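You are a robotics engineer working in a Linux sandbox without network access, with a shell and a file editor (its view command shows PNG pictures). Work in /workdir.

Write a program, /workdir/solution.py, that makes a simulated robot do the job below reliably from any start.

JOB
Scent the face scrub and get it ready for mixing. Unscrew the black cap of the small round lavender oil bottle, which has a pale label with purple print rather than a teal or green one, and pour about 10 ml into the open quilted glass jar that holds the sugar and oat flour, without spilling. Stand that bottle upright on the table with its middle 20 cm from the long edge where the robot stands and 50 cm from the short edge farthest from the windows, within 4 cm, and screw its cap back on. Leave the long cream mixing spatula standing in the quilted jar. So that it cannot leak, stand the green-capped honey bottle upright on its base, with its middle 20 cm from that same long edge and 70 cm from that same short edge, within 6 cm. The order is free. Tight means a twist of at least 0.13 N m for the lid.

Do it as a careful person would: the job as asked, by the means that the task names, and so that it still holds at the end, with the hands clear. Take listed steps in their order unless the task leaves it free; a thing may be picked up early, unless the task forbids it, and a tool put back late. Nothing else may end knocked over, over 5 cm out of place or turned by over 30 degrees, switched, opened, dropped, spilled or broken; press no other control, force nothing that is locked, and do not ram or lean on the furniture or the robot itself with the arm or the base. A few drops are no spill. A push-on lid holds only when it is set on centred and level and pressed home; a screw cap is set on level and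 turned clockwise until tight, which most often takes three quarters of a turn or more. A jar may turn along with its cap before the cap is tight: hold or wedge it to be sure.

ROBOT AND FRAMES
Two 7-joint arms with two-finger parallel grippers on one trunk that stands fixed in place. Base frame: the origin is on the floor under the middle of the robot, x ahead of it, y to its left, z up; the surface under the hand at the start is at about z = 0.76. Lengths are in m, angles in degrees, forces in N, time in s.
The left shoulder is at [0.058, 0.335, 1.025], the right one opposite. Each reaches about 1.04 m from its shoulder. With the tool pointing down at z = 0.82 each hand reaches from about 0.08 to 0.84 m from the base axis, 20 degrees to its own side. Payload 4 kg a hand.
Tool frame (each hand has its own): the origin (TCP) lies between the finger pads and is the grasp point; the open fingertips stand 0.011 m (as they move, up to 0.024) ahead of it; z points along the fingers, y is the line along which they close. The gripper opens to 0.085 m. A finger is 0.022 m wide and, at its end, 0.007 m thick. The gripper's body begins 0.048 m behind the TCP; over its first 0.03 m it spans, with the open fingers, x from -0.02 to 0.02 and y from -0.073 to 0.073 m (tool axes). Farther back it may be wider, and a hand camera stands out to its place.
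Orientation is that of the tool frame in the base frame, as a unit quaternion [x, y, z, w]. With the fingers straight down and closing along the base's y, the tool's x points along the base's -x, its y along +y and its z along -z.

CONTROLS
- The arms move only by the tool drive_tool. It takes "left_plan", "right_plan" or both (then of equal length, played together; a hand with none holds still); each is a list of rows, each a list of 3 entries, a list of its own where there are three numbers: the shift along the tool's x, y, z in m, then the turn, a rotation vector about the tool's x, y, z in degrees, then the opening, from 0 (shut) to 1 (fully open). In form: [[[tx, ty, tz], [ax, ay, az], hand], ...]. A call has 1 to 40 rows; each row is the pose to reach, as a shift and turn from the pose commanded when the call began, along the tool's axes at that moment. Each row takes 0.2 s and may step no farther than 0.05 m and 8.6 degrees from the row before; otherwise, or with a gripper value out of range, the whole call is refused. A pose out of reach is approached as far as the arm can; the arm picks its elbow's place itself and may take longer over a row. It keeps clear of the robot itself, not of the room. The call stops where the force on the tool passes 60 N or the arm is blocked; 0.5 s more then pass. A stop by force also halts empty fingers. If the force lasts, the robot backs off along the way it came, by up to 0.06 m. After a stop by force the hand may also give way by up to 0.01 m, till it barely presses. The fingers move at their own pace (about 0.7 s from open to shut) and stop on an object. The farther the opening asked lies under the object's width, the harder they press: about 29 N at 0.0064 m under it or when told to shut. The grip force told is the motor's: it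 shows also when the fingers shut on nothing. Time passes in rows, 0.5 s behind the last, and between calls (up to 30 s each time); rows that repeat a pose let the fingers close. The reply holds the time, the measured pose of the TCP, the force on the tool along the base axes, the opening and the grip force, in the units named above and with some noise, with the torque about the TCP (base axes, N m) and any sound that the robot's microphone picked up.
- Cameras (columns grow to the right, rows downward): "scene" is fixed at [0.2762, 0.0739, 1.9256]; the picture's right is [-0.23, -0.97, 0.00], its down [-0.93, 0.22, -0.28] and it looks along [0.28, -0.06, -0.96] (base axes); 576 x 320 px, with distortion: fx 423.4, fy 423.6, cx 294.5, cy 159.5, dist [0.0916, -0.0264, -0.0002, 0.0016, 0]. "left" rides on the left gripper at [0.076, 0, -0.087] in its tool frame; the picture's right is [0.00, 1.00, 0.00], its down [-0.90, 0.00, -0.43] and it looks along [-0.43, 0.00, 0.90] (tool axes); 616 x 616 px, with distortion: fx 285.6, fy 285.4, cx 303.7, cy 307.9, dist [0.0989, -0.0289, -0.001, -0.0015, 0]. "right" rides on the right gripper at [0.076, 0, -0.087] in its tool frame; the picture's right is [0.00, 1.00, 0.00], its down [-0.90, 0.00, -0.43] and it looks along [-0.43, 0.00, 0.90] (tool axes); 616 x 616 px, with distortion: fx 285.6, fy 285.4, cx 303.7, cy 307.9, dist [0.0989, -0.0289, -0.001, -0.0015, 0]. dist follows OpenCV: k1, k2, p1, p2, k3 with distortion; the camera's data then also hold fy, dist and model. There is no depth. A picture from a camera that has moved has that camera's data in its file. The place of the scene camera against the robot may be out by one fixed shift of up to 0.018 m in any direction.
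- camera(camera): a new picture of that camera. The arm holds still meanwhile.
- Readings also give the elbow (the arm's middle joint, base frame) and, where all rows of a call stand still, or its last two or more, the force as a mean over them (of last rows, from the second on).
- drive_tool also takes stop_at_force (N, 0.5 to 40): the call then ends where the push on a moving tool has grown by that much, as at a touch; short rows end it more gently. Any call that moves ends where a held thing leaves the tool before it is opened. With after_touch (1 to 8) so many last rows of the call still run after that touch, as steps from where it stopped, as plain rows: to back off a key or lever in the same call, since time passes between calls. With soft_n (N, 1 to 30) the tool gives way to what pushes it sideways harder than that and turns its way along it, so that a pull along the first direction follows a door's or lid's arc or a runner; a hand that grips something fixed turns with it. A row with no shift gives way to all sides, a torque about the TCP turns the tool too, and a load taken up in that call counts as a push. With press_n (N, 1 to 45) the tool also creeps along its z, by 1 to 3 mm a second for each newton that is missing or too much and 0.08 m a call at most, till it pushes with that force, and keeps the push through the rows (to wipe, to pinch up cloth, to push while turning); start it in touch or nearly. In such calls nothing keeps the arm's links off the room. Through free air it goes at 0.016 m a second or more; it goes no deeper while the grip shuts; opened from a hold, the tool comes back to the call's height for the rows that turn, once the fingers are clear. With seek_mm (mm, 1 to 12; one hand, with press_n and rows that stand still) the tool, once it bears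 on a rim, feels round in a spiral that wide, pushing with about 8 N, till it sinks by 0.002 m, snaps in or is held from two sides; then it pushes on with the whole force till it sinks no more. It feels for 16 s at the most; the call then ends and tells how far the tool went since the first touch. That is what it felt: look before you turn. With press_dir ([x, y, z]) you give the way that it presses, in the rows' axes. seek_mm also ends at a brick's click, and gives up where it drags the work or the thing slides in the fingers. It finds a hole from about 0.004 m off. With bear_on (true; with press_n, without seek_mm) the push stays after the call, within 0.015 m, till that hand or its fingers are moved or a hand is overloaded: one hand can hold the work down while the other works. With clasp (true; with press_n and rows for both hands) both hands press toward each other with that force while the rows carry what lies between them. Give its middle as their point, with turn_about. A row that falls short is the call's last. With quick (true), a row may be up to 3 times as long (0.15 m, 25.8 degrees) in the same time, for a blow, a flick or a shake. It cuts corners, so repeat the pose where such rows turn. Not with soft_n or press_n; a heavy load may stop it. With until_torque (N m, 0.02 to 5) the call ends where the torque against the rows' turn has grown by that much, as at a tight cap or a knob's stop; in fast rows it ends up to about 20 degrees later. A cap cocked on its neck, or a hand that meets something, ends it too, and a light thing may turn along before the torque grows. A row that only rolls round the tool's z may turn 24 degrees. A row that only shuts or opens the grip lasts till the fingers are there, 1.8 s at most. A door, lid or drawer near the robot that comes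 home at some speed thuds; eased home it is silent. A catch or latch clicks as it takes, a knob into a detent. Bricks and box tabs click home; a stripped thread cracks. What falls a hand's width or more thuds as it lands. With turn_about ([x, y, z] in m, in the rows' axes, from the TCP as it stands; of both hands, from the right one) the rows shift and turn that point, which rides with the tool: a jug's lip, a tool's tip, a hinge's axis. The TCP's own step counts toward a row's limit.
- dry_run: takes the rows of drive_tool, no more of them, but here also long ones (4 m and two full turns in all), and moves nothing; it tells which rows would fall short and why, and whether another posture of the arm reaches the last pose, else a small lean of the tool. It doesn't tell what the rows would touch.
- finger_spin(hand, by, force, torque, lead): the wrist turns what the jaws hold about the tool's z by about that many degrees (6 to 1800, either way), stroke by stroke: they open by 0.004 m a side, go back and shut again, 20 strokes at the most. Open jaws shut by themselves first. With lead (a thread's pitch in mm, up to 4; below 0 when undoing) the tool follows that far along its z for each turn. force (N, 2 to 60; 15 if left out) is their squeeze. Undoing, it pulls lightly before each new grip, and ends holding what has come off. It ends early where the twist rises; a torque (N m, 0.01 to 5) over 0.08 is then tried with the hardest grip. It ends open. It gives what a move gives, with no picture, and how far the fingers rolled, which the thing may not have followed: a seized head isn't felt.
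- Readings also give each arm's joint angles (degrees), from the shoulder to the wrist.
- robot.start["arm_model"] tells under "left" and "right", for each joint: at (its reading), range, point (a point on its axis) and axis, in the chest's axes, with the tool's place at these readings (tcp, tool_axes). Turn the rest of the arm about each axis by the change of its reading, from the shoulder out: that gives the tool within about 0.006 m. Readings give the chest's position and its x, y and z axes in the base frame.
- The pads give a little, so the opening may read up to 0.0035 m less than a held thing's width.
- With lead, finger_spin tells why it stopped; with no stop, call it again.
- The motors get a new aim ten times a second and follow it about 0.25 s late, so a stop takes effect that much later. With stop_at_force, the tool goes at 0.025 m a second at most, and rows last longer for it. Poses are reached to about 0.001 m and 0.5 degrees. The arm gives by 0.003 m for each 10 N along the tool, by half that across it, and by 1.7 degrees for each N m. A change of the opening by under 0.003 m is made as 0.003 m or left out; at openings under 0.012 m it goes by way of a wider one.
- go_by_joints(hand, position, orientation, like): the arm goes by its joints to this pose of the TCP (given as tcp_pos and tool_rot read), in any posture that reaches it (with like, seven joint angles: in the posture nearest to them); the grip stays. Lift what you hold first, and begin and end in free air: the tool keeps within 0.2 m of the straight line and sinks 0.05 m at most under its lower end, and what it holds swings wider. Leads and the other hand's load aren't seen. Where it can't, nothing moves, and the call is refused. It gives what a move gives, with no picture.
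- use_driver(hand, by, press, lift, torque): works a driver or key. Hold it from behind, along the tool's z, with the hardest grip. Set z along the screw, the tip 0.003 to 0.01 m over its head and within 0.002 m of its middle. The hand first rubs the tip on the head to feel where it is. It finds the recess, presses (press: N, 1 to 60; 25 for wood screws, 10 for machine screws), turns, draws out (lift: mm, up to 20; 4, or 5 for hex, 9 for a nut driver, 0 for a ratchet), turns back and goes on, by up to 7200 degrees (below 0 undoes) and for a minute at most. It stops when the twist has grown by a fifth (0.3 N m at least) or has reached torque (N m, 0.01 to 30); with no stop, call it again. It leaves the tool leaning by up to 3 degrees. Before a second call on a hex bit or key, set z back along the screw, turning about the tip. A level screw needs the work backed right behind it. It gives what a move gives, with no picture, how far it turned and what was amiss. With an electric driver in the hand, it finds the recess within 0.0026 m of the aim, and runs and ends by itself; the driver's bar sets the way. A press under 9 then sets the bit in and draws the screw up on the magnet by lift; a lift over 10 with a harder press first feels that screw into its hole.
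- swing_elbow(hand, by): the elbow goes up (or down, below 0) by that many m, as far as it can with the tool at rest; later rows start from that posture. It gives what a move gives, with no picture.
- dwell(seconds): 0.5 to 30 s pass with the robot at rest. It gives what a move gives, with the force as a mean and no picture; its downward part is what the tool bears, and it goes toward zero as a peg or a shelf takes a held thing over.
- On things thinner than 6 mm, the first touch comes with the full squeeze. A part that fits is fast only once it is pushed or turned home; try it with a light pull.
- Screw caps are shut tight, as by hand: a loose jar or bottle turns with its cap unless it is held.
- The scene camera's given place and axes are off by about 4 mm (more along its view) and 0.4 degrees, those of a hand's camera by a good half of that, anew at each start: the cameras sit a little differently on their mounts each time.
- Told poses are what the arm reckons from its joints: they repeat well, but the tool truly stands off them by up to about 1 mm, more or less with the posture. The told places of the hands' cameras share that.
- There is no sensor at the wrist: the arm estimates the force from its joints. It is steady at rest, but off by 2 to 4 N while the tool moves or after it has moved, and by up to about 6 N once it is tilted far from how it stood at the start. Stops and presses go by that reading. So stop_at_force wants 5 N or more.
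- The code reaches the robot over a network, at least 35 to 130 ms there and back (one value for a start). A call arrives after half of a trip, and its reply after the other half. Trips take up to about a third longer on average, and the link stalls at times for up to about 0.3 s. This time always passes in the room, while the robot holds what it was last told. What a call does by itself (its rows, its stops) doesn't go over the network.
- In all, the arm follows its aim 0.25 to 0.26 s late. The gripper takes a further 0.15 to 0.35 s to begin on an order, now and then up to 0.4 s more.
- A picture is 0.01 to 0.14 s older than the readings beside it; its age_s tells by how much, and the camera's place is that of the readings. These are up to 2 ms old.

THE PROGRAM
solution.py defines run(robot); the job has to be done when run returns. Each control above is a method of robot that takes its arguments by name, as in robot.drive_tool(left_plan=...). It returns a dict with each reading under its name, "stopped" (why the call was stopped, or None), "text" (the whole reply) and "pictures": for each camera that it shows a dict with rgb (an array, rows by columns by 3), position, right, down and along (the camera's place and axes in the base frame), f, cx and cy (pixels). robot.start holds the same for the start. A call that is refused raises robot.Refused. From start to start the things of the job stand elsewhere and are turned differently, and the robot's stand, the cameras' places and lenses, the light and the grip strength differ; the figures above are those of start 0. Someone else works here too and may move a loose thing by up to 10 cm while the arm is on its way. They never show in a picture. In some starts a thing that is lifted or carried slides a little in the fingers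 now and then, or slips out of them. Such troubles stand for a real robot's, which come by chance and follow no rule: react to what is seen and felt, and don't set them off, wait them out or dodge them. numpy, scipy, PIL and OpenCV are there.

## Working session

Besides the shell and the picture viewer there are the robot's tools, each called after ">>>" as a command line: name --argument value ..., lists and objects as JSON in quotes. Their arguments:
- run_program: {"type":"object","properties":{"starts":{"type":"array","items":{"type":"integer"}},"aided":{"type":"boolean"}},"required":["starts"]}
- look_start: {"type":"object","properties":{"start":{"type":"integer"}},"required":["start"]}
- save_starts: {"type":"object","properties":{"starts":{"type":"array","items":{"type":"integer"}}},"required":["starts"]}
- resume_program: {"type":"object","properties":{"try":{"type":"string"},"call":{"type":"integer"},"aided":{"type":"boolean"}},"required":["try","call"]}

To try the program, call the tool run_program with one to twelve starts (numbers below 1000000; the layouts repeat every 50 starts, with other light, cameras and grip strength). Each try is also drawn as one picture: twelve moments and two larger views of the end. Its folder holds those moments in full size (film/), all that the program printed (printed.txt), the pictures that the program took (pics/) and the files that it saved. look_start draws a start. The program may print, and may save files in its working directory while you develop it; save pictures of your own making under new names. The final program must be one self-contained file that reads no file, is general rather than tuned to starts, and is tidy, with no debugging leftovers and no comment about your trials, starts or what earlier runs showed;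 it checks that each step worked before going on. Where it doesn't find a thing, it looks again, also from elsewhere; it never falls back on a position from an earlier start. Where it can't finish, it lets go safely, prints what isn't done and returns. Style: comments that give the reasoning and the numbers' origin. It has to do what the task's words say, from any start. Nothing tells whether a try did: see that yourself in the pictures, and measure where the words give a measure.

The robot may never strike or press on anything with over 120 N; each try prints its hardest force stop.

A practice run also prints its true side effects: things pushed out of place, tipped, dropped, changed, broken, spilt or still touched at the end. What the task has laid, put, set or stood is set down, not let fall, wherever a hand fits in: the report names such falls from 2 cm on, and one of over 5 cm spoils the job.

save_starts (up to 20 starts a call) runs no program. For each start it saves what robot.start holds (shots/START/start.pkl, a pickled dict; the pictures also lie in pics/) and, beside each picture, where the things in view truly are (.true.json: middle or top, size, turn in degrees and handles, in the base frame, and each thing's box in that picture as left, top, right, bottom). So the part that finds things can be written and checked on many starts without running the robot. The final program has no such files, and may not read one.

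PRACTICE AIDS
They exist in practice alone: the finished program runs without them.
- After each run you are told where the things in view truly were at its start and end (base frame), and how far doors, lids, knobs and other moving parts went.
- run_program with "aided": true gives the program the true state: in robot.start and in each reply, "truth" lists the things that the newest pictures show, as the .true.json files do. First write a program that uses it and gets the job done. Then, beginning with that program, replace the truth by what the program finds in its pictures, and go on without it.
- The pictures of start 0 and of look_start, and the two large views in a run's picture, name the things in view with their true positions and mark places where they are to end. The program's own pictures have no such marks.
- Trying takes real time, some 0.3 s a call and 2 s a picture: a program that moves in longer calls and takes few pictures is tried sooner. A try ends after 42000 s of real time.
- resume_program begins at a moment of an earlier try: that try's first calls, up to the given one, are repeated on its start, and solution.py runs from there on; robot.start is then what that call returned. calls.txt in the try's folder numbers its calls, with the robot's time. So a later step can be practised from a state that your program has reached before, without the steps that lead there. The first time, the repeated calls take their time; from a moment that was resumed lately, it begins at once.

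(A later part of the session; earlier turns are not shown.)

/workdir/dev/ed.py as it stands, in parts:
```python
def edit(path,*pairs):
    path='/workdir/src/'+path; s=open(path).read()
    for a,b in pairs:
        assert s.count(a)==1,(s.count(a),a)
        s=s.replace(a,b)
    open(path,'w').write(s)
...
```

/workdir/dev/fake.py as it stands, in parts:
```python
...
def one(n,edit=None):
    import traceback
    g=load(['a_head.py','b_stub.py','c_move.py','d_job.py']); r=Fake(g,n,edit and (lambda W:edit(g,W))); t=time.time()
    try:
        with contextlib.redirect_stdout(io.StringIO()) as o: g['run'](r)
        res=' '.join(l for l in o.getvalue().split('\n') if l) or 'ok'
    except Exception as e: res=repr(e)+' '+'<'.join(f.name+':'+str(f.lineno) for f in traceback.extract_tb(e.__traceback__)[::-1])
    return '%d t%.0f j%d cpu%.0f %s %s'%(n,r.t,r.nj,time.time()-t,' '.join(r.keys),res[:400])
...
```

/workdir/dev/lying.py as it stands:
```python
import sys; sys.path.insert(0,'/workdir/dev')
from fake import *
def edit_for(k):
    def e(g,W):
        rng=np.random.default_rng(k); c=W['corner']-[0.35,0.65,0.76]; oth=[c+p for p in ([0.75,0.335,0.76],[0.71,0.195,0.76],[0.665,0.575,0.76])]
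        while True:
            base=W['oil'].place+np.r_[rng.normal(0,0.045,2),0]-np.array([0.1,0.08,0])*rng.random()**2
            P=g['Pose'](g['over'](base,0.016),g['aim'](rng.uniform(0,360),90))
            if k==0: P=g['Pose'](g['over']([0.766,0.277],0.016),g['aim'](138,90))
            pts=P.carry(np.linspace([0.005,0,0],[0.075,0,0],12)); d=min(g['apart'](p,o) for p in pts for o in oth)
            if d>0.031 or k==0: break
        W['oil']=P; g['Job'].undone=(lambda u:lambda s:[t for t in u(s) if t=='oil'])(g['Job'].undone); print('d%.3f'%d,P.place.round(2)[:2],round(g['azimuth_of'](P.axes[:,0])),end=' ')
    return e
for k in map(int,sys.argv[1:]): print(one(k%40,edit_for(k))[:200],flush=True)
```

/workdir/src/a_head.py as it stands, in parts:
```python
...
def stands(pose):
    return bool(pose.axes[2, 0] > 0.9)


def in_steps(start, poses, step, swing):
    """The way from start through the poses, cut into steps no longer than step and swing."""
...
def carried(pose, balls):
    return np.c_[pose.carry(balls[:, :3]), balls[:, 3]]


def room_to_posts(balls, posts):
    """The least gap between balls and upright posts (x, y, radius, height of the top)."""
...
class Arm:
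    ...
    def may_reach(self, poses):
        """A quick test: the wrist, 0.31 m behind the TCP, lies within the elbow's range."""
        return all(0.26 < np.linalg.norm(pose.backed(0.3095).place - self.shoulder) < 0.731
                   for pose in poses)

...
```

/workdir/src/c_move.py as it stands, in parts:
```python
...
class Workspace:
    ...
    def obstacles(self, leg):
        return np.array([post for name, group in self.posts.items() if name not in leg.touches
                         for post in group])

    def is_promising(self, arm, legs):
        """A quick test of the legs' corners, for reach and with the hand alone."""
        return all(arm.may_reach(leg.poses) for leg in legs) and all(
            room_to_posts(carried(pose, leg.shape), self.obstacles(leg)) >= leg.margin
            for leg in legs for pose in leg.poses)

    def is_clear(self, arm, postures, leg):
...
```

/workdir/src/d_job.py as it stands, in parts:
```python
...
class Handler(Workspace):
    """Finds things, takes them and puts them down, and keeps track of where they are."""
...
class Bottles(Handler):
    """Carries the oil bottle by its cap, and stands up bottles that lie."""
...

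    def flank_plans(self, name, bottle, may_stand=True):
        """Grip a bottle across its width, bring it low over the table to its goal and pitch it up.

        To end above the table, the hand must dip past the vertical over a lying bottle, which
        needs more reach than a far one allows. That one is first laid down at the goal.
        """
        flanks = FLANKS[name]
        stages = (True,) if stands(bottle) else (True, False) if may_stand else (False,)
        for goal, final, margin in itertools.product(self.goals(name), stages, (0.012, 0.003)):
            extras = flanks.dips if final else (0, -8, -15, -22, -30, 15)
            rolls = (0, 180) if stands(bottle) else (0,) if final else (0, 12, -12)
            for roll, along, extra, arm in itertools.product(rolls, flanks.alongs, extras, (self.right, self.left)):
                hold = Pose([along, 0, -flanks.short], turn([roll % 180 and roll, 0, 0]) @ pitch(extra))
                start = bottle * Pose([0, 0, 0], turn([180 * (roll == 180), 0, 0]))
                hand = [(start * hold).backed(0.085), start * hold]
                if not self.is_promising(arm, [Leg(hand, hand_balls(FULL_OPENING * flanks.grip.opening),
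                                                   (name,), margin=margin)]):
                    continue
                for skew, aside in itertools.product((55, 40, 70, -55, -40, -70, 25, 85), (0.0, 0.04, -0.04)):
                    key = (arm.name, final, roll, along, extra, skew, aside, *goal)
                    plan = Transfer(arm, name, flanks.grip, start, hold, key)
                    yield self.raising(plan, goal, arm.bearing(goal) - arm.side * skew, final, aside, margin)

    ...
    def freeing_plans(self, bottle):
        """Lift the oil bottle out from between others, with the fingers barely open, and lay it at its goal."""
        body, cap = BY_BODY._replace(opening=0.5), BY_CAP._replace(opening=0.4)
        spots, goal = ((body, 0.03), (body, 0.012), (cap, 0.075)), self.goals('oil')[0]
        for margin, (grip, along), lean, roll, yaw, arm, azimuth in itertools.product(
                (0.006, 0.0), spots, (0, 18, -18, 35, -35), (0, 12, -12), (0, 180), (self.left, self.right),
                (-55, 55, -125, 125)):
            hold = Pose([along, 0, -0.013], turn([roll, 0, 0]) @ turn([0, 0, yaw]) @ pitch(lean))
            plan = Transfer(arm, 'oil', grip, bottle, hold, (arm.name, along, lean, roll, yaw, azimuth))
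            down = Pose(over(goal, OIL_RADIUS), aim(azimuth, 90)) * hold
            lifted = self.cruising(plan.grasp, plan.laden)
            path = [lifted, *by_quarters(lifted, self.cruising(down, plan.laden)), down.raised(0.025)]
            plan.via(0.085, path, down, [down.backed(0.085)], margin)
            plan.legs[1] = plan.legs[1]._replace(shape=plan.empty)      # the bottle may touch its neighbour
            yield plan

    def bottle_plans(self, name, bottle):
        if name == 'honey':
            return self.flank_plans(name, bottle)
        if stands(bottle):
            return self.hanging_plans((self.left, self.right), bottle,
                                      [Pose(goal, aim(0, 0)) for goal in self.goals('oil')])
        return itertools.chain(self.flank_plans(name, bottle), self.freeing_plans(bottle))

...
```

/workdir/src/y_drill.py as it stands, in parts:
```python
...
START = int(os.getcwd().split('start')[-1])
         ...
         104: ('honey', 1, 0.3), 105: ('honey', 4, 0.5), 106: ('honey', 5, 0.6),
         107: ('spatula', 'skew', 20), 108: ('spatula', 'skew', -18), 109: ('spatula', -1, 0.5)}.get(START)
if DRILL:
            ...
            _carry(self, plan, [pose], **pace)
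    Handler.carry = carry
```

```bash
cd /workdir; grep -n may_stand src/*.py; cat > t.py <<'E'
from dev.ed import *
edit('c_move.py',
('''        """A quick test of the legs' corners, for reach and with the hand alone."""
        return all(arm.may_reach(leg.poses) for leg in legs) and all(
            room_to_posts(carried(pose, leg.shape), self.obstacles(leg)) >= leg.margin
            for leg in legs for pose in leg.poses)
''','''        """A quick test of the legs, for reach and with the hand alone."""
        return all(arm.may_reach(leg.poses) for leg in legs) and all(
            room_to_posts(carried(pose, leg.shape), self.obstacles(leg)) >= leg.margin
            for leg in legs for pose in in_steps(leg.poses[0], leg.poses, 0.04, 30))
'''))
edit('d_job.py',
('def flank_plans(self, name, bottle, may_stand=True):','def flank_plans(self, name, bottle, stages):'),
('''        stages = (True,) if stands(bottle) else (True, False) if may_stand else (False,)
''',''),
('''            return self.flank_plans(name, bottle)
        if stands''','''            return self.flank_plans(name, bottle, (True,) if stands(bottle) else (True, False))
        if stands'''),
('itertools.chain(self.flank_plans(name, bottle), self','itertools.chain(self.flank_plans(name, bottle, (True,)), self'))
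E
python t.py; (timeout 570 python dev/lying.py $(seq 0 2 39) > v/f1.txt &  timeout 570 python dev/lying.py $(seq 1 2 39) > v/f2.txt; wait); cat v/f1.txt v/f2.txt
```

```text
src/d_job.py:275:    def flank_plans(self, name, bottle, may_stand=True):
src/d_job.py:282:        stages = (True,) if stands(bottle) else (True, False) if may_stand else (False,)
d0.032 [0.77 0.28] 138 0 t74 j0 cpu4 o:l,0.012,0,0,0,55 o:l,T,0,0.032,32,-70,0 ok
d0.119 [0.81 0.36] 20 2 t94 j3 cpu1 o:l,0.03,18,0,180,-55 o:l,T,0,0.032,32,55,0 ok
d0.065 [0.6  0.26] 63 4 t89 j3 cpu4 o:l,0.03,-35,-12,180,55 o:l,T,0,0.032,32,-70,0 ok
d0.048 [0.77 0.38] 135 6 t78 j1 cpu5 o:l,0.075,35,-12,0,55 o:l,T,0,0.032,32,-70,0 ok
d0.072 [0.66 0.34] 134 8 t70 j2 cpu1 o:l,T,0,0.032,32,55,0 ok
d0.034 [0.68 0.23] -57 10 t83 j2 cpu3 o:l,0.075,0,0,0,-55 o:l,T,0,0.032,32,55,0 ok
d0.039 [0.68 0.36] 65 12 t81 j1 cpu3 o:l,0.075,0,0,0,-55 o:l,T,0,0.032,32,55,0 ok
d0.063 [0.72 0.23] -50 14 t73 j0 cpu1 o:l,0.03,0,0,0,-55 o:l,T,0,0.032,32,55,0 ok
d0.084 [0.74 0.19] -53 16 t74 j0 cpu2 o:l,0.03,0,12,0,-55 o:l,T,0,0.032,32,55,0 ok
d0.054 [0.71 0.31] 30 18 t77 j1 cpu1 o:l,0.03,0,0,0,-55 o:l,T,0,0.032,32,55,0 ok
d0.108 [0.75 0.29] -5 20 t83 j1 cpu1 o:l,0.03,18,0,180,-55 o:l,T,0,0.032,32,55,0 ok
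d0.095 [0.68 0.18] -59 22 t77 j1 cpu2 o:l,0.03,0,0,0,-55 o:l,T,0,0.032,32,55,0 ok
d0.063 [0.81 0.35] -178 24 t81 j1 cpu1 o:l,0.012,-18,-12,180,-55 o:l,T,0,0.032,32,55,0 ok
d0.072 [0.6  0.13] -103 26 t97 j3 cpu4 o:l,0.03,0,0,0,-55 o:r,T,0,0.032,32,85,0.04 ok
d0.036 [0.62 0.32] 12 28 t73 j0 cpu2 o:l,0.075,0,0,0,-55 o:l,T,0,0.032,32,55,0 ok
d0.089 [0.76 0.35] -147 30 t81 j1 cpu3 o:l,0.03,0,0,0,-55 o:l,T,0,0.032,32,70,0 ok
d0.034 [0.76 0.34] 116 32 t78 j0 cpu1 o:l,0.03,0,0,0,-55 o:l,T,0,0.032,32,55,0 ok
d0.050 [0.68 0.25] -126 34 t76 j0 cpu2 o:l,0.012,18,0,180,-55 o:l,T,0,0.032,32,55,0 ok
d0.059 [0.66 0.24] 145 36 t66 j1 cpu1 o:l,T,0,0.032,32,55,0 ok
d0.058 [0.71 0.25] 14 38 t77 j1 cpu1 o:l,0.03,0,0,0,-55 o:l,T,0,0.032,32,55,0 ok
d0.064 [0.8 0.4] -18 1 t74 j0 cpu2 o:l,0.075,-18,12,0,-55 o:l,T,0,0.032,32,55,0 ok
d0.134 [0.76 0.15] -150 3 t81 j1 cpu1 o:l,0.03,0,12,0,-55 o:l,T,0,0.032,32,55,0 ok
d0.107 [0.82 0.36] 16 5 t93 j3 cpu1 o:l,0.03,18,0,180,-55 o:l,T,0,0.032,32,55,0 ok
d0.033 [0.62 0.23] 81 7 t95 j1 cpu4 o:l,0.012,0,0,180,-55 o:r,T,0,0.032,32,85,0.04 ok
d0.058 [0.71 0.24] -29 9 t79 j1 cpu1 o:l,0.03,0,0,0,-55 o:l,T,0,0.032,32,55,0 ok
d0.037 [0.7 0.3] 10 11 t80 j0 cpu3 o:l,0.075,18,12,180,-55 o:l,T,0,0.032,32,55,0 ok
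d0.098 [0.75 0.17] 94 13 t81 j1 cpu31 o:l,0.03,0,0,0,-55 o:l,T,0,0.032,32,55,0 ok
d0.067 [0.74 0.38] -9 15 t77 j1 cpu1 o:l,0.03,0,12,0,-55 o:l,T,0,0.032,32,55,0 ok
d0.051 [0.56 0.34] -95 17 t73 j0 cpu2 o:l,0.075,18,0,0,-55 o:l,T,0,0.032,32,55,0 ok
d0.033 [0.71 0.35] 22 19 t79 j0 cpu2 o:l,0.075,18,12,180,-55 o:l,T,0,0.032,32,55,0 ok
d0.036 [0.75 0.34] 32 21 t30 j0 cpu14  Trying to stand the lavender bottle at its place: no hand can take the oil at [0.75 0.34 0.78]. Trying to stand the lavender bottle at its place: no hand can take the oil at [0.75 0.3
d0.085 [0.76 0.37] 41 23 t114 j3 cpu40 o:l,0.03,18,12,180,-55 o:l,0.03,0,0,0,-55 o:l,T,0,0.032,32,55,0 ok
d0.087 [0.83 0.36] -30 25 t78 j1 cpu1 o:l,0.03,-18,12,0,-55 o:l,T,0,0.032,32,55,0 ok
d0.064 [0.79 0.3 ] 116 27 t79 j1 cpu4 o:l,0.03,0,-12,180,55 o:l,T,0,0.032,32,-70,0 ok
d0.053 [0.72 0.29] 137 29 t97 j3 cpu1 o:l,0.03,0,12,0,-55 o:l,T,0,0.032,32,55,0 ok
d0.047 [0.67 0.29] 170 31 t96 j3 cpu2 o:l,0.075,0,0,0,-55 o:l,T,0,0.032,32,55,0 ok
d0.089 [0.66 0.36] -164 33 t62 j1 cpu0 o:l,T,0,0.032,32,55,0 ok
d0.122 [0.78 0.3 ] -33 35 t81 j1 cpu1 o:l,0.03,18,12,180,-55 o:l,T,0,0.032,32,55,0 ok
d0.096 [0.78 0.29] -107 37 t74 j0 cpu29 o:l,0.03,0,12,0,-55 o:l,T,0,0.032,32,55,0 ok
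d0.032 [0.65 0.24] -123 39 t79 j1 cpu3 o:l,0.075,0,0,0,-55 o:l,T,0,0.032,32,55,0 ok
```

```bash
cd /workdir; cat > t.py <<'E'
from dev.ed import *
edit('d_job.py',
('''        for margin, (grip, along), lean, roll, yaw, arm, azimuth in itertools.product(
                (0.006, 0.0), spots, (0, 18''','''        for (grip, along), margin, lean, roll, yaw, arm, azimuth in itertools.product(
                spots, (0.006, 0.0), (0, 18'''))
edit('y_drill.py',
('''109: ('spatula', -1, 0.5)}''','''109: ('spatula', -1, 0.5),
         110: ('oil', 1, 0.1), 111: ('oil', 1, 0.2), 112: ('oil', 1, 0.3), 113: ('oil', 1, 0.4), 114: ('oil', 1, 0.15), 115: ('oil', 1, 0.25),
         116: ('oil', 1, 0.35), 117: ('oil', 1, 0.0), 118: ('honey', 3, 0.5), 119: ('honey', 2, 0.5)}'''),
('''    Handler.carry = carry''','''    Handler.carry = carry
    if START in (114, 115, 116):
        _free = Bottles.freeing_plans
        Bottles.freeing_plans = lambda s, b: (p for p in _free(s, b) if p.key[1] == (0.012 if START == 116 else 0.075))'''))
E
python t.py; cd src; cat a_head.py b_see.py c_move.py d_job.py z_dev.py y_drill.py > ../solution.py; cd ..; python -m py_compile solution.py && echo ok
```

```text
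ok
```

>>> run_program --starts '[100,105,110,111,112,113,114,115,116,117,118,119]' --aided true

```text
start 100: the program ran to its end; ended at 188 s after 92 calls; force stops 0; side effects: lavender oil was dropped, not set down; lavender oil/cap was dropped, not set down; picture: runs/027_start100/film.png
truly, at the start (base frame, m): lavender oil bottle middle [0.785, 0.265, 0.8], turned -80.0 degrees; quilted glass jar middle [0.611, -0.207, 0.811], turned 60.0 degrees; white table top [0.75, -0.05, 0.76], turned -90.0 degrees; mixing spatula middle [0.607, -0.317, 0.762], turned -173.0 degrees; honey bottle middle [0.766, -0.009, 0.788], turned -66.0 degrees; vanilla cap middle [0.71, 0.195, 0.858], turned -78.0 degrees
truly, at the end (base frame, m): lavender oil bottle middle [0.534, 0.136, 0.8], turned 171.0 degrees; quilted glass jar middle [0.611, -0.207, 0.811], turned 60.0 degrees; white table top [0.75, -0.05, 0.76], turned -90.0 degrees; mixing spatula middle [0.607, -0.317, 0.762], turned -173.0 degrees; honey bottle middle [0.766, -0.009, 0.788], turned -66.0 degrees; lid middle [0.665, 0.575, 0.834], turned -70.0 degrees; gift jar lid middle [0.705, 0.45, 0.811], turned -90.0 degrees; lid middle [0.534, 0.136, 0.834], turned 171.0 degrees; eucalyptus oil bottle middle [0.665, 0.575, 0.8], turned -70.0 degrees; small gift jar middle [0.705, 0.45, 0.788], turned -90.0 degrees; lid middle [0.75, 0.335, 0.834], turned -105.0 degrees; vanilla cap middle [0.71, 0.195, 0.858], turned -78.0 degrees
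truly, parts that move: honey flip lid turns from 0 (shut) to 165 (open) degrees: 0 at the start, 0 to 0 on the way, 0 at the end
Trying to stand the lavender bottle at its place: the oil slipped out of the fingers.

start 105: the program ran to its end; ended at 144 s after 79 calls; force stops 0; side effects: none; picture: runs/027_start105/film.png
truly, at the start (base frame, m): lavender oil bottle middle [0.785, 0.365, 0.8], turned -80.0 degrees; quilted glass jar middle [0.944, -0.022, 0.811], turned 40.0 degrees; mixing spatula middle [0.638, -0.091, 0.762], turned -103.0 degrees; honey bottle middle [0.766, 0.091, 0.788], turned -66.0 degrees; vanilla cap middle [0.71, 0.295, 0.858], turned -78.0 degrees
truly, at the end (base frame, m): lavender oil bottle middle [0.785, 0.365, 0.8], turned -80.0 degrees; quilted glass jar middle [0.944, -0.022, 0.811], turned 40.0 degrees; white table top [0.75, 0.05, 0.76], turned -90.0 degrees; mixing spatula middle [0.638, -0.091, 0.762], turned -103.0 degrees; honey bottle middle [0.557, 0.05, 0.849], turned -175.0 degrees; vanilla cap middle [0.71, 0.295, 0.858], turned -78.0 degrees; kitchen scale tare button middle [0.639, -0.58, 0.779], slid to -0.0 (shut 0.0, open 0.002); lid middle [0.75, 0.435, 0.834], turned -105.0 degrees; honey flip lid middle [0.557, 0.051, 0.947], turned to -0.0 degrees (shut 0.0, open 165.0); gift jar lid middle [0.705, 0.55, 0.811], turned -90.0 degrees; honey cap middle [0.557, 0.05, 0.934], turned -175.0 degrees; vanilla extract bottle middle [0.71, 0.295, 0.811], turned -78.0 degrees; lid middle [0.665, 0.675, 0.834], turned -70.0 degrees; small gift jar middle [0.705, 0.55, 0.788], turned -90.0 degrees
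truly, parts that move: kitchen scale tare button slides from 0 (shut) to 2 (open) mm: -0 at the start, -0 to -0 on the way, -0 at the end; honey flip lid turns from 0 (shut) to 165 (open) degrees: 0 at the start, 0 to 0 on the way, -0 at the end
Trying to stand the honey bottle at its place: the honey slipped out of the fingers.

start 110: the program ran to its end; ended at 174 s after 91 calls; force stops 0; side effects: lavender oil/cap was dropped, not set down; lavender oil was dropped, not set down; picture: runs/027_start110/film.png
truly, at the start (base frame, m): lavender oil bottle middle [0.735, 0.265, 0.8], turned -80.0 degrees; quilted glass jar middle [0.652, -0.312, 0.811], turned 21.0 degrees; mixing spatula middle [0.507, -0.216, 0.762], turned -36.0 degrees; honey bottle middle [0.716, -0.009, 0.788], turned -66.0 degrees; vanilla cap middle [0.66, 0.195, 0.858], turned -78.0 degrees
truly, at the end (base frame, m): lavender oil bottle middle [0.501, 0.153, 0.8], turned 147.0 degrees; quilted glass jar middle [0.652, -0.312, 0.811], turned 21.0 degrees; white table top [0.7, -0.05, 0.76], turned -90.0 degrees; mixing spatula middle [0.507, -0.216, 0.762], turned -36.0 degrees; honey bottle middle [0.716, -0.009, 0.788], turned -66.0 degrees; lid middle [0.615, 0.575, 0.834], turned -70.0 degrees; gift jar lid middle [0.655, 0.45, 0.811], turned -90.0 degrees; lid middle [0.501, 0.153, 0.834], turned 147.0 degrees; lid middle [0.7, 0.335, 0.834], turned -105.0 degrees; eucalyptus oil bottle middle [0.615, 0.575, 0.8], turned -70.0 degrees; small gift jar middle [0.655, 0.45, 0.788], turned -90.0 degrees; vanilla cap middle [0.66, 0.195, 0.858], turned -78.0 degrees; tea tree oil bottle middle [0.7, 0.335, 0.8], turned -105.0 degrees; small measuring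 spoon middle [0.691, -0.449, 0.765], turned -2.0 degrees; gift jar lid middle [0.73, 0.565, 0.811], turned -50.0 degrees; medium measuring spoon middle [0.709, -0.4, 0.766], turned 7.0 degrees
truly, parts that move: honey flip lid turns from 0 (shut) to 165 (open) degrees: 0 at the start, 0 to 0 on the way, 0 at the end; kitchen scale tare button slides from 0 (shut) to 2 (open) mm: -0 at the start, -0 to -0 on the way, -0 at the end
Trying to stand the lavender bottle at its place: the oil slipped out of the fingers.

start 111: the program ran to its end; ended at 142 s after 80 calls; force stops 0; side effects: tea tree oil tipped; tea tree oil was pushed out of place; lavender oil/cap was dropped, not set down; lavender oil was dropped, not set down; picture: runs/027_start111/film.png
truly, at the start (base frame, m): lavender oil bottle middle [0.735, 0.265, 0.8], turned -80.0 degrees; quilted glass jar middle [0.846, -0.165, 0.811], turned 131.0 degrees; mixing spatula middle [0.826, -0.334, 0.762], turned 79.0 degrees; honey bottle middle [0.716, -0.009, 0.788], turned -66.0 degrees
truly, at the end (base frame, m): lavender oil bottle middle [0.503, 0.152, 0.8], turned -110.0 degrees; quilted glass jar middle [0.846, -0.165, 0.811], turned 131.0 degrees; white table top [0.7, -0.05, 0.76], turned -90.0 degrees; mixing spatula middle [0.826, -0.334, 0.762], turned 79.0 degrees; honey bottle middle [0.716, -0.009, 0.788], turned -66.0 degrees; lid middle [0.615, 0.575, 0.834], turned -70.0 degrees; gift jar lid middle [0.655, 0.45, 0.811], turned -90.0 degrees; lid middle [0.503, 0.152, 0.834], turned -110.0 degrees; eucalyptus oil bottle middle [0.615, 0.575, 0.8], turned -70.0 degrees; small gift jar middle [0.655, 0.45, 0.788], turned -90.0 degrees; vanilla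 cap middle [0.66, 0.195, 0.858], turned -78.0 degrees; tea tree oil bottle middle [0.688, 0.395, 0.776], turned 169.0 degrees; lid middle [0.695, 0.429, 0.776], turned 169.0 degrees; small measuring spoon middle [0.691, -0.449, 0.765], turned -2.0 degrees; gift jar lid middle [0.73, 0.565, 0.811], turned -50.0 degrees; vanilla extract bottle middle [0.66, 0.195, 0.811], turned -78.0 degrees
truly, parts that move: honey flip lid turns from 0 (shut) to 165 (open) degrees: 0 at the start, 0 to 0 on the way, 0 at the end; kitchen scale tare button slides from 0 (shut) to 2 (open) mm: -0 at the start, -0 to -0 on the way, -0 at the end
Trying to stand the lavender bottle at its place: the oil slipped out of the fingers.

start 112: the program ran to its end; ended at 657 s after 256 calls; force stops 0; side effects: lavender oil tipped; lavender oil was dropped, not set down; lavender oil/cap was dropped, not set down; picture: runs/027_start112/film.png
truly, at the start (base frame, m): lavender oil bottle middle [0.685, 0.315, 0.8], turned -80.0 degrees; quilted glass jar middle [0.866, -0.188, 0.811], turned 175.0 degrees; white table top [0.65, 0.0, 0.76], turned -90.0 degrees; mixing spatula middle [0.497, -0.247, 0.762], turned -173.0 degrees; honey bottle middle [0.666, 0.041, 0.788], turned -66.0 degrees; lid middle [0.565, 0.625, 0.834], turned -70.0 degrees; eucalyptus oil bottle middle [0.565, 0.625, 0.8], turned -70.0 degrees; gift jar lid middle [0.605, 0.5, 0.811], turned -90.0 degrees
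truly, at the end (base frame, m): lavender oil bottle middle [0.592, 0.299, 0.796], turned -62.0 degrees; quilted glass jar middle [0.866, -0.188, 0.811], turned 175.0 degrees; white table top [0.65, 0.0, 0.76], turned -90.0 degrees; mixing spatula middle [0.497, -0.247, 0.762], turned -173.0 degrees; honey bottle middle [0.666, 0.041, 0.788], turned -66.0 degrees; gift jar lid middle [0.605, 0.5, 0.811], turned -90.0 degrees; lid middle [0.65, 0.385, 0.834], turned -105.0 degrees; vanilla cap middle [0.61, 0.238, 0.858], turned -74.0 degrees; lid middle [0.594, 0.273, 0.819], turned -62.0 degrees; lid middle [0.565, 0.625, 0.834], turned -70.0 degrees; small gift jar middle [0.605, 0.5, 0.788], turned -90.0 degrees; tea tree oil bottle middle [0.65, 0.385, 0.8], turned -105.0 degrees; eucalyptus oil bottle middle [0.565, 0.625, 0.8], turned -70.0 degrees; vanilla extract bottle middle [0.61, 0.238, 0.811], turned -74.0 degrees; kitchen scale tare button middle [0.539, -0.63, 0.779], slid to -0.0 (shut 0.0, open 0.002); small measuring spoon middle [0.641, -0.399, 0.765], turned -2.0 degrees
truly, parts that move: honey flip lid turns from 0 (shut) to 165 (open) degrees: 0 at the start, 0 to 0 on the way, 0 at the end; kitchen scale tare button slides from 0 (shut) to 2 (open) mm: -0 at the start, -0 to -0 on the way, -0 at the end
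Trying to stand the lavender bottle at its place: the oil slipped out of the fingers.
Trying to stand the lavender bottle at its place: the left arm would not change its posture.
Trying to stand the lavender bottle at its place: the oil was not between the fingers in six approaches.
Trying to stand the lavender bottle at its place: no hand can take the oil at [0.58 0.34 0.78].
Trying to stand the lavender bottle at its place: the oil was not between the fingers in six approaches.
Not done: stand the lavender bottle at its place.

start 113: the program ran to its end; ended at 107 s after 41 calls; force stops 0; side effects: lavender oil tipped; picture: runs/027_start113/film.png
truly, at the start (base frame, m): lavender oil bottle middle [0.735, 0.365, 0.8], turned -80.0 degrees; quilted glass jar middle [0.921, 0.077, 0.811], turned 38.0 degrees; mixing spatula middle [0.468, -0.261, 0.762], turned 119.0 degrees; honey bottle middle [0.716, 0.091, 0.788], turned -66.0 degrees; vanilla cap middle [0.66, 0.295, 0.858], turned -78.0 degrees; vanilla extract bottle middle [0.66, 0.295, 0.811], turned -78.0 degrees; lid middle [0.7, 0.435, 0.834], turned -105.0 degrees; lid middle [0.735, 0.365, 0.834], turned -80.0 degrees; tea tree oil bottle middle [0.7, 0.435, 0.8], turned -105.0 degrees; gift jar lid middle [0.655, 0.55, 0.811], turned -90.0 degrees
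truly, at the end (base frame, m): lavender oil bottle middle [0.688, 0.406, 0.776], turned -124.0 degrees; quilted glass jar middle [0.921, 0.077, 0.811], turned 38.0 degrees; mixing spatula middle [0.468, -0.261, 0.762], turned 119.0 degrees; honey bottle middle [0.716, 0.091, 0.788], turned -66.0 degrees; vanilla cap middle [0.66, 0.295, 0.858], turned -78.0 degrees; lid middle [0.7, 0.435, 0.834], turned -105.0 degrees; gift jar lid middle [0.655, 0.55, 0.811], turned -90.0 degrees; kitchen scale tare button middle [0.589, -0.58, 0.779], slid to -0.0 (shut 0.0, open 0.002); lid middle [0.659, 0.425, 0.775], turned -124.0 degrees; vanilla extract bottle middle [0.66, 0.295, 0.811], turned -78.0 degrees; lid middle [0.615, 0.675, 0.834], turned -70.0 degrees; tea tree oil bottle middle [0.7, 0.435, 0.8], turned -105.0 degrees; small gift jar middle [0.655, 0.55, 0.788], turned -90.0 degrees; kitchen scale middle [0.675, -0.525, 0.769], turned -90.0 degrees; small measuring spoon middle [0.691, -0.349, 0.765], turned -2.0 degrees; eucalyptus oil bottle middle [0.615, 0.675, 0.8], turned -70.0 degrees
truly, parts that move: kitchen scale tare button slides from 0 (shut) to 2 (open) mm: -0 at the start, -0 to -0 on the way, -0 at the end; honey flip lid turns from 0 (shut) to 165 (open) degrees: 0 at the start, 0 to 0 on the way, 0 at the end
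Trying to stand the lavender bottle at its place: the oil slipped out of the fingers.
Trying to stand the lavender bottle at its place: no hand can take the oil at [0.72 0.38 0.78].
Trying to stand the lavender bottle at its place: no hand can take the oil at [0.72 0.38 0.78].
Trying to stand the lavender bottle at its place: no hand can take the oil at [0.72 0.38 0.78].
Trying to stand the lavender bottle at its place: no hand can take the oil at [0.72 0.38 0.78].
Not done: stand the lavender bottle at its place.

start 114: the program ran to its end; ended at 555 s after 210 calls; force stops 0; side effects: lavender oil was dropped, not set down; lavender oil/cap was dropped, not set down; picture: runs/027_start114/film.png
truly, at the start (base frame, m): lavender oil bottle middle [0.735, 0.315, 0.8], turned -80.0 degrees; quilted glass jar middle [0.872, -0.101, 0.811], turned 85.0 degrees; mixing spatula middle [0.592, -0.297, 0.762], turned -105.0 degrees; honey bottle middle [0.716, 0.041, 0.788], turned -66.0 degrees; large measuring spoon middle [0.715, -0.142, 0.769], turned 20.0 degrees
truly, at the end (base frame, m): lavender oil bottle middle [0.5, 0.2, 0.8], turned -79.0 degrees; quilted glass jar middle [0.872, -0.101, 0.811], turned 85.0 degrees; white table top [0.7, 0.0, 0.76], turned -90.0 degrees; mixing spatula middle [0.592, -0.297, 0.762], turned -105.0 degrees; honey bottle middle [0.716, 0.041, 0.788], turned -66.0 degrees; lid middle [0.5, 0.2, 0.834], turned -79.0 degrees; gift jar lid middle [0.655, 0.5, 0.811], turned -90.0 degrees; vanilla cap middle [0.66, 0.245, 0.858], turned -78.0 degrees; lid middle [0.615, 0.625, 0.834], turned -70.0 degrees; lid middle [0.7, 0.385, 0.834], turned -105.0 degrees; small gift jar middle [0.655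, 0.5, 0.788], turned -90.0 degrees; eucalyptus oil bottle middle [0.615, 0.625, 0.8], turned -70.0 degrees; tea tree oil bottle middle [0.7, 0.385, 0.8], turned -105.0 degrees; kitchen scale tare button middle [0.589, -0.63, 0.779], slid to -0.0 (shut 0.0, open 0.002); vanilla extract bottle middle [0.66, 0.245, 0.811], turned -78.0 degrees; small measuring spoon middle [0.691, -0.399, 0.765], turned -2.0 degrees
truly, parts that move: honey flip lid turns from 0 (shut) to 165 (open) degrees: 0 at the start, 0 to 0 on the way, 0 at the end; kitchen scale tare button slides from 0 (shut) to 2 (open) mm: -0 at the start, -0 to -0 on the way, -0 at the end
Trying to stand the lavender bottle at its place: the oil slipped out of the fingers.
Trying to stand the lavender bottle at its place: no hand can take the oil at [0.7  0.27 0.78].
Trying to stand the lavender bottle at its place: no hand can take the oil at [0.7  0.27 0.78].
Trying to stand the lavender bottle at its place: no hand can take the oil at [0.7  0.27 0.78].

start 115: the program ran to its end; ended at 163 s after 59 calls; force stops 0; side effects: lavender oil tipped; vanilla was pushed out of place; lavender oil was dropped, not set down; lavender oil/cap was dropped, not set down; picture: runs/027_start115/film.png
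truly, at the start (base frame, m): lavender oil bottle middle [0.735, 0.365, 0.8], turned -80.0 degrees; quilted glass jar middle [0.907, 0.101, 0.811], turned -173.0 degrees; mixing spatula middle [0.575, -0.056, 0.762], turned 97.0 degrees; honey bottle middle [0.716, 0.091, 0.788], turned -66.0 degrees; vanilla cap middle [0.66, 0.295, 0.858], turned -78.0 degrees; vanilla extract bottle middle [0.66, 0.295, 0.811], turned -78.0 degrees; lid middle [0.7, 0.435, 0.834], turned -105.0 degrees; lid middle [0.735, 0.365, 0.834], turned -80.0 degrees; gift jar lid middle [0.655, 0.55, 0.811], turned -90.0 degrees; tea tree oil bottle middle [0.7, 0.435, 0.8], turned -105.0 degrees; small gift jar middle [0.655, 0.55, 0.788], turned -90.0 degrees
truly, at the end (base frame, m): lavender oil bottle middle [0.685, 0.344, 0.776], turned 160.0 degrees; quilted glass jar middle [0.907, 0.101, 0.811], turned -173.0 degrees; mixing spatula middle [0.575, -0.056, 0.762], turned 97.0 degrees; honey bottle middle [0.716, 0.091, 0.788], turned -66.0 degrees; vanilla cap middle [0.655, 0.285, 0.858], turned -43.0 degrees; lid middle [0.7, 0.435, 0.834], turned -105.0 degrees; gift jar lid middle [0.655, 0.55, 0.811], turned -90.0 degrees; kitchen scale tare button middle [0.589, -0.58, 0.779], slid to -0.0 (shut 0.0, open 0.002); vanilla extract bottle middle [0.655, 0.285, 0.811], turned -43.0 degrees; lid middle [0.615, 0.675, 0.834], turned -70.0 degrees; tea tree oil bottle middle [0.7, 0.435, 0.8], turned -105.0 degrees; small gift jar middle [0.655, 0.55, 0.788], turned -90.0 degrees; lid middle [0.674, 0.311, 0.776], turned 160.0 degrees; kitchen scale middle [0.675, -0.525, 0.769], turned -90.0 degrees; small measuring spoon middle [0.691, -0.349, 0.765], turned -2.0 degrees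; eucalyptus oil bottle middle [0.615, 0.675, 0.8], turned -70.0 degrees
truly, parts that move: honey flip lid turns from 0 (shut) to 165 (open) degrees: 0 at the start, 0 to 0 on the way, 0 at the end; kitchen scale tare button slides from 0 (shut) to 2 (open) mm: -0 at the start, -0 to -0 on the way, -0 at the end
Trying to stand the lavender bottle at its place: the oil slipped out of the fingers.
Trying to stand the lavender bottle at its place: no hand can take the oil at [0.7  0.38 0.78].
Trying to stand the lavender bottle at its place: no hand can take the oil at [0.7  0.38 0.78].
Trying to stand the lavender bottle at its place: no hand can take the oil at [0.7  0.38 0.78].
Trying to stand the lavender bottle at its place: no hand can take the oil at [0.7  0.38 0.78].
Not done: stand the lavender bottle at its place.

start 116: the program ran to its end; ended at 136 s after 79 calls; force stops 0; side effects: lavender oil was dropped, not set down; lavender oil/cap was dropped, not set down; picture: runs/027_start116/film.png
truly, at the start (base frame, m): lavender oil bottle middle [0.735, 0.265, 0.8], turned -80.0 degrees; quilted glass jar middle [0.711, -0.099, 0.811], turned -90.0 degrees; mixing spatula middle [0.548, -0.294, 0.762], turned 161.0 degrees; honey bottle middle [0.716, -0.009, 0.788], turned -66.0 degrees; vanilla cap middle [0.66, 0.195, 0.858], turned -78.0 degrees; vanilla extract bottle middle [0.66, 0.195, 0.811], turned -78.0 degrees; lid middle [0.7, 0.335, 0.834], turned -105.0 degrees; lid middle [0.735, 0.265, 0.834], turned -80.0 degrees
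truly, at the end (base frame, m): lavender oil bottle middle [0.504, 0.149, 0.8], turned 2.0 degrees; quilted glass jar middle [0.711, -0.099, 0.811], turned -90.0 degrees; white table top [0.7, -0.05, 0.76], turned -90.0 degrees; mixing spatula middle [0.548, -0.294, 0.762], turned 161.0 degrees; honey bottle middle [0.716, -0.009, 0.788], turned -66.0 degrees; lid middle [0.615, 0.575, 0.834], turned -70.0 degrees; gift jar lid middle [0.655, 0.45, 0.811], turned -90.0 degrees; lid middle [0.504, 0.149, 0.834], turned 2.0 degrees; lid middle [0.7, 0.335, 0.834], turned -105.0 degrees; eucalyptus oil bottle middle [0.615, 0.575, 0.8], turned -70.0 degrees; small gift jar middle [0.655, 0.45, 0.788], turned -90.0 degrees; vanilla cap middle [0.668, 0.188, 0.858], turned -82.0 degrees; tea tree oil bottle middle [0.7, 0.335, 0.8], turned -105.0 degrees; small measuring spoon middle [0.691, -0.449, 0.765], turned -2.0 degrees; medium measuring spoon middle [0.709, -0.4, 0.766], turned 7.0 degrees; gift jar lid middle [0.73, 0.565, 0.811], turned -50.0 degrees
truly, parts that move: honey flip lid turns from 0 (shut) to 165 (open) degrees: 0 at the start, 0 to 0 on the way, 0 at the end; kitchen scale tare button slides from 0 (shut) to 2 (open) mm: -0 at the start, -0 to -0 on the way, -0 at the end
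Trying to stand the lavender bottle at its place: the oil slipped out of the fingers.

start 117: the program ran to its end; ended at 160 s after 80 calls; force stops 0; side effects: lavender oil was dropped, not set down; lavender oil/cap was dropped, not set down; picture: runs/027_start117/film.png
truly, at the start (base frame, m): lavender oil bottle middle [0.685, 0.365, 0.8], turned -80.0 degrees; quilted glass jar middle [0.829, 0.083, 0.811], turned -25.0 degrees; mixing spatula middle [0.84, -0.133, 0.762], turned -134.0 degrees; honey bottle middle [0.666, 0.091, 0.788], turned -66.0 degrees
truly, at the end (base frame, m): lavender oil bottle middle [0.457, 0.254, 0.8], turned -51.0 degrees; quilted glass jar middle [0.829, 0.083, 0.811], turned -25.0 degrees; mixing spatula middle [0.84, -0.133, 0.762], turned -134.0 degrees; honey bottle middle [0.666, 0.091, 0.788], turned -66.0 degrees; lid middle [0.457, 0.254, 0.834], turned -51.0 degrees; vanilla cap middle [0.61, 0.295, 0.858], turned -78.0 degrees; lid middle [0.65, 0.435, 0.834], turned -105.0 degrees; gift jar lid middle [0.605, 0.55, 0.811], turned -90.0 degrees; vanilla extract bottle middle [0.61, 0.295, 0.811], turned -78.0 degrees; kitchen scale tare button middle [0.539, -0.58, 0.779], slid to -0.0 (shut 0.0, open 0.002); tea tree oil bottle middle [0.65, 0.435, 0.8], turned -105.0 degrees; small gift jar middle [0.605, 0.55, 0.788], turned -90.0 degrees; kitchen scale middle [0.625, -0.525, 0.769], turned -90.0 degrees; small measuring spoon middle [0.641, -0.349, 0.765], turned -2.0 degrees; medium measuring spoon middle [0.659, -0.3, 0.766], turned 7.0 degrees
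truly, parts that move: kitchen scale tare button slides from 0 (shut) to 2 (open) mm: -0 at the start, -0 to -0 on the way, -0 at the end; honey flip lid turns from 0 (shut) to 165 (open) degrees: 0 at the start, 0 to 0 on the way, 0 at the end
Trying to stand the lavender bottle at its place: the oil slipped out of the fingers.

start 118: the program ran to its end; ended at 182 s after 90 calls; force stops 0; side effects: none; picture: runs/027_start118/film.png
truly, at the start (base frame, m): lavender oil bottle middle [0.735, 0.365, 0.8], turned -80.0 degrees; quilted glass jar middle [0.892, -0.084, 0.811], turned -117.0 degrees; mixing spatula middle [0.511, -0.294, 0.762], turned -95.0 degrees; honey bottle middle [0.716, 0.091, 0.788], turned -66.0 degrees; vanilla cap middle [0.66, 0.295, 0.858], turned -78.0 degrees; vanilla extract bottle middle [0.66, 0.295, 0.811], turned -78.0 degrees; large measuring spoon middle [0.715, -0.092, 0.769], turned 20.0 degrees; metal screw band middle [0.685, 0.199, 0.768], turned -60.0 degrees
truly, at the end (base frame, m): lavender oil bottle middle [0.735, 0.365, 0.8], turned -80.0 degrees; quilted glass jar middle [0.892, -0.084, 0.811], turned -117.0 degrees; white table top [0.7, 0.05, 0.76], turned -90.0 degrees; mixing spatula middle [0.511, -0.294, 0.762], turned -95.0 degrees; honey bottle middle [0.502, 0.048, 0.849], turned 6.0 degrees; vanilla cap middle [0.66, 0.295, 0.858], turned -78.0 degrees; lid middle [0.7, 0.435, 0.834], turned -105.0 degrees; gift jar lid middle [0.655, 0.55, 0.811], turned -90.0 degrees; kitchen scale tare button middle [0.589, -0.58, 0.779], slid to -0.0 (shut 0.0, open 0.002); vanilla extract bottle middle [0.66, 0.295, 0.811], turned -78.0 degrees; honey flip lid middle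 [0.502, 0.047, 0.947], turned to -0.0 degrees (shut 0.0, open 165.0); lid middle [0.735, 0.365, 0.834], turned -80.0 degrees; lid middle [0.615, 0.675, 0.834], turned -70.0 degrees; tea tree oil bottle middle [0.7, 0.435, 0.8], turned -105.0 degrees; honey cap middle [0.502, 0.048, 0.934], turned 6.0 degrees; small gift jar middle [0.655, 0.55, 0.788], turned -90.0 degrees
truly, parts that move: honey flip lid turns from 0 (shut) to 165 (open) degrees: 0 at the start, 0 to 0 on the way, -0 at the end; kitchen scale tare button slides from 0 (shut) to 2 (open) mm: -0 at the start, -0 to -0 on the way, -0 at the end
Trying to stand the honey bottle at its place: the honey slipped out of the fingers.
Trying to stand the honey bottle at its place: the right hand ended 0.018 m and 1 degrees off its aim (no stop was told).

start 119: the program ran to its end; ended at 143 s after 80 calls; force stops 0; side effects: none; picture: runs/027_start119/film.png
truly, at the start (base frame, m): lavender oil bottle middle [0.735, 0.315, 0.8], turned -80.0 degrees; quilted glass jar middle [0.863, -0.178, 0.811], turned 108.0 degrees; white table top [0.7, 0.0, 0.76], turned -90.0 degrees; mixing spatula middle [0.494, -0.097, 0.762], turned -43.0 degrees; honey bottle middle [0.716, 0.041, 0.788], turned -66.0 degrees; lid middle [0.615, 0.625, 0.834], turned -70.0 degrees
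truly, at the end (base frame, m): lavender oil bottle middle [0.735, 0.315, 0.8], turned -80.0 degrees; quilted glass jar middle [0.863, -0.178, 0.811], turned 108.0 degrees; white table top [0.7, 0.0, 0.76], turned -90.0 degrees; mixing spatula middle [0.494, -0.097, 0.762], turned -43.0 degrees; honey bottle middle [0.503, -0.002, 0.849], turned -3.0 degrees; gift jar lid middle [0.655, 0.5, 0.811], turned -90.0 degrees; vanilla cap middle [0.66, 0.245, 0.858], turned -78.0 degrees; lid middle [0.7, 0.385, 0.834], turned -105.0 degrees; lid middle [0.615, 0.625, 0.834], turned -70.0 degrees; small gift jar middle [0.655, 0.5, 0.788], turned -90.0 degrees; tea tree oil bottle middle [0.7, 0.385, 0.8], turned -105.0 degrees; eucalyptus oil bottle middle [0.615, 0.625, 0.8], turned -70.0 degrees; kitchen scale tare button middle [0.589, -0.63, 0.779], slid to -0.0 (shut 0.0, open 0.002); vanilla extract bottle middle [0.66, 0.245, 0.811], turned -78.0 degrees; lid middle [0.735, 0.315, 0.834], turned -80.0 degrees; small measuring spoon middle [0.691, -0.399, 0.765], turned -2.0 degrees
truly, parts that move: honey flip lid turns from 0 (shut) to 165 (open) degrees: 0 at the start, 0 to 0 on the way, -0 at the end; kitchen scale tare button slides from 0 (shut) to 2 (open) mm: -0 at the start, -0 to -0 on the way, -0 at the end
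```

```bash
cd /workdir; for s in 113; do echo == $s; grep -v "pic " runs/027_start$s/log.txt | cut -c1-230 | sed -n 14,40p; grep "check_hold" runs/027_start$s/log.txt | cut -c1-200; done; echo; grep -L "DRILL drop" runs/02[67]_start*/log.txt; grep -n "left the tool" runs/*/log.txt | cut -c1-220
```

```text
== 113
#13 t37 drive r move<travel<try_to_go<go p[0.4201, -0.4211, 1.1001] w0.0852 F[-2.3, 0.1, 0.6] q[19, -8, 34, 106, -1, 61, 16] 
#14 t39 drive l move<travel<try_to_go<go p[0.4191, 0.4199, 1.0992] w0.0852 F[-1.3, -0.5, -1.0] q[-10, -6, 9, 106, -6, 61, 21] 
#15 t42 drive l move<travel<take<shift_bottle p[0.7399, 0.366, 0.9066] w0.0472 F[-0.8, -1.1, 2.1] q[-1, 60, 7, 33, -6, 87, 2] 
    FIND oil n1 [0.74, 0.365, 0.76] up1 err[5, 0, 0] 0.2s
#17 t43 drive l move<travel<take<shift_bottle p[0.7304, 0.3644, 0.9052] w0.0472 F[-0.3, 1.6, 1.3] q[0, 51, 7, 52, -6, 70, 3] 
    FIND oil n1 [0.74, 0.365, 0.76] up1 err[5, 0, 0] 0.2s
#19 t44 drive l move<take<shift_bottle<work p[0.7305, 0.3643, 0.9048] w0.0472 F[-0.2, 1.4, 1.2] q[0, 51, 7, 52, -6, 70, 3] 
#20 t48 drive l move<descend<take<shift_bottle p[0.7389, 0.3649, 0.841] w0.0472 F[-1.2, -0.8, 1.9] q[-1, 56, 6, 55, -6, 63, 4] 
    IS_THERE ('oil', True) 0.0s
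#22 t50 drive l grip<take<shift_bottle<work p[0.7391, 0.3648, 0.8417] w0.0231 F[0.0, -0.8, 1.6] q[0, 56, 6, 55, -6, 62, 4] 
#23 t52 drive l move<carry<carry<shift_bottle p[0.7393, 0.365, 0.9725] w0.0000 F[0.0, 1.3, 1.7] q[-1, 51, 7, 41, -5, 82, 3] stopped in row 6 (left hand): the held thing left the tool; the commanded pose is now the measured one
#24 t52 drive l grip<carry<carry<shift_bottle p[0.7392, 0.3648, 0.9725] w0.0000 F[0.0, 1.0, 1.7] q[-1, 51, 7, 41, -5, 81, 3] 
    HELD oil [-69, -43, 148] tilt 90 nominal 0 w0.0000
#26 t54 drive l grip<check_hold<check_hold<carry p[0.7393, 0.3648, 0.9725] w0.0472 F[0.0, 1.2, 1.7] q[-1, 51, 7, 41, -5, 81, 3] 
Trying to stand the lavender bottle at its place: the oil slipped out of the fingers.
#27 t56 drive l move<travel<try_to_go<look_from p[0.5786, 0.3575, 1.0198] w0.0472 F[0.8, 1.8, -1.1] q[1, 10, 5, 112, -4, 23, 4] 
#29 t59 drive l move<travel<try_to_go<go p[0.4197, 0.4197, 1.0998] w0.0472 F[-1.4, -2.1, 1.3] q[-8, -6, 10, 106, -6, 61, 20] 
#30 t63 drive r move<travel<try_to_go<look_from p[0.6275, 0.2501, 1.0178] w0.0852 F[-0.8, -0.5, -0.8] q[46, 50, 3, 45, -3, 51, 2] 
    FIND oil n2 [0.724, 0.385, 0.776] up0 err[2, 1, 0] 0.7s
#32 t69 drive r move<travel<try_to_go<go p[0.4195, -0.4209, 1.0989] w0.0852 F[-0.4, 1.2, 0.3] q[18, -8, 33, 106, -2, 61, 16] 
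#33 t75 drive l move<travel<take<shift_bottle p[0.7138, 0.3912, 0.8739] w0.0432 F[0.2, -0.2, 1.1] q[3, 58, 24, 47, -20, 79, -132] 
    FIND oil n1 [0.721, 0.384, 0.776] up0 err[-1, 0, 0] 0.2s
Trying to stand the lavender bottle at its place: no hand can take the oil at [0.72 0.38 0.78].
#35 t84 drive l move<travel<try_to_go<go p[0.4201, 0.4209, 1.0994] w0.0432 F[0.3, -0.1, 2.5] q[-8, -6, 11, 105, -6, 62, 21] 
Trying to stand the lavender bottle at its place: no hand can take the oil at [0.72 0.38 0.78].
Trying to stand the lavender bottle at its place: no hand can take the oil at [0.72 0.38 0.78].
Trying to stand the lavender bottle at its place: no hand can take the oil at [0.72 0.38 0.78].
#25 pic 008_check_hold_l lav[0.688,0.406,0.776] y-124 t90 qui[0.921,0.077,0.811] y38 t0 mix[0.468,-0.261,0.762] y119 t0 hon[0.716,0.091,0.788] y-66 t90
#26 t54 drive l grip<check_hold<check_hold<carry p[0.7393, 0.3648, 0.9725] w0.0472 F[0.0, 1.2, 1.7] q[-1, 51, 7, 41, -5, 81, 3] 

runs/026_start107/log.txt
runs/026_start108/log.txt
runs/027_start113/log.txt
runs/024_start5/log.txt:123:#93 t243 drive r move<carry<shift_spatula<work p[0.5473, -0.1544, 0.9913] w0.0000 F[0.5, 0.0, -1.5] q[15, 38, -10, 64, 6, 87, 1] heard: thud | stopped in row 9 (right hand): the held thing lef
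runs/025_start56/log.txt:184:#137 t309 drive r move<carry<shift_spatula<work p[0.5493, -0.2123, 0.9927] w0.0000 F[0.9, 1.0, 1.3] q[12, 40, 0, 60, -1, 95, -5] heard: thud | stopped in row 12 (right hand): the held thing l
runs/025_start58/log.txt:120:#91 t250 drive r move<carry<shift_spatula<work p[0.4998, -0.3276, 0.9152] w0.0000 F[-0.3, 0.6, 0.2] q[-12, 22, -26, 110, 31, 44, 108] stopped in row 5 (right hand): the held thing left the to
runs/025_start69/log.txt:125:#96 t249 drive r move<carry<shift_spatula<work p[0.4561, -0.0618, 0.8775] w0.0000 F[0.0, 0.8, -1.7] q[32, 34, -17, 97, 31, 54, 71] stopped in row 4 (right hand): the held thing left the tool;
runs/026_start101/log.txt:29:#21 t43 drive l move<carry<carry<shift_bottle p[0.7848, 0.3625, 0.9345] w0.0000 F[0.9, 1.9, 2.9] q[-1, 54, 6, 44, -6, 69, 2] stopped in row 5 (left hand): the held thing left the tool; the co
runs/026_start105/log.txt:56:#40 t76 drive r grip<carry<shift_bottle<work p[0.5589, 0.0546, 0.842] w0.0000 F[-0.8, -2.3, 2.2] q[32, 72, -2, 22, -8, 102, -30] stopped in row 1 (right hand): the held thing left the tool; t
runs/026_start108/log.txt:86:#65 t127 drive r move<carry<carry<shift_spatula p[0.5105, -0.3317, 0.916] w0.0000 F[1.3, 2.0, -1.8] q[2, 22, -6, 108, 21, 42, 117] stopped in row 1 (right hand): the held thing left the tool;
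runs/026_start108/log.txt:112:#85 t162 drive r move<carry<carry<shift_spatula p[0.4983, -0.2337, 0.9497] w0.0000 F[0.1, 1.6, -2.3] q[12, 28, -16, 91, 23, 69, 57] heard: thud | stopped in row 8 (right hand): the held thin
runs/026_start109/log.txt:60:#45 t89 drive r move<carry<carry<shift_spatula p[0.4742, -0.2992, 0.9139] w0.0000 F[1.6, 0.1, -2.3] q[7, 23, -11, 106, 24, 53, 74] stopped in row 5 (right hand): the held thing left the tool;
runs/027_start105/log.txt:56:#40 t76 drive r grip<carry<shift_bottle<work p[0.5632, 0.0517, 0.842] w0.0000 F[-0.6, -2.4, 1.6] q[33, 73, 1, 20, -11, 103, -29] stopped in row 1 (right hand): the held thing left the tool; t
runs/027_start113/log.txt:31:#23 t52 drive l move<carry<carry<shift_bottle p[0.7393, 0.365, 0.9725] w0.0000 F[0.0, 1.3, 1.7] q[-1, 51, 7, 41, -5, 82, 3] stopped in row 6 (left hand): the held thing left the tool; the com
```

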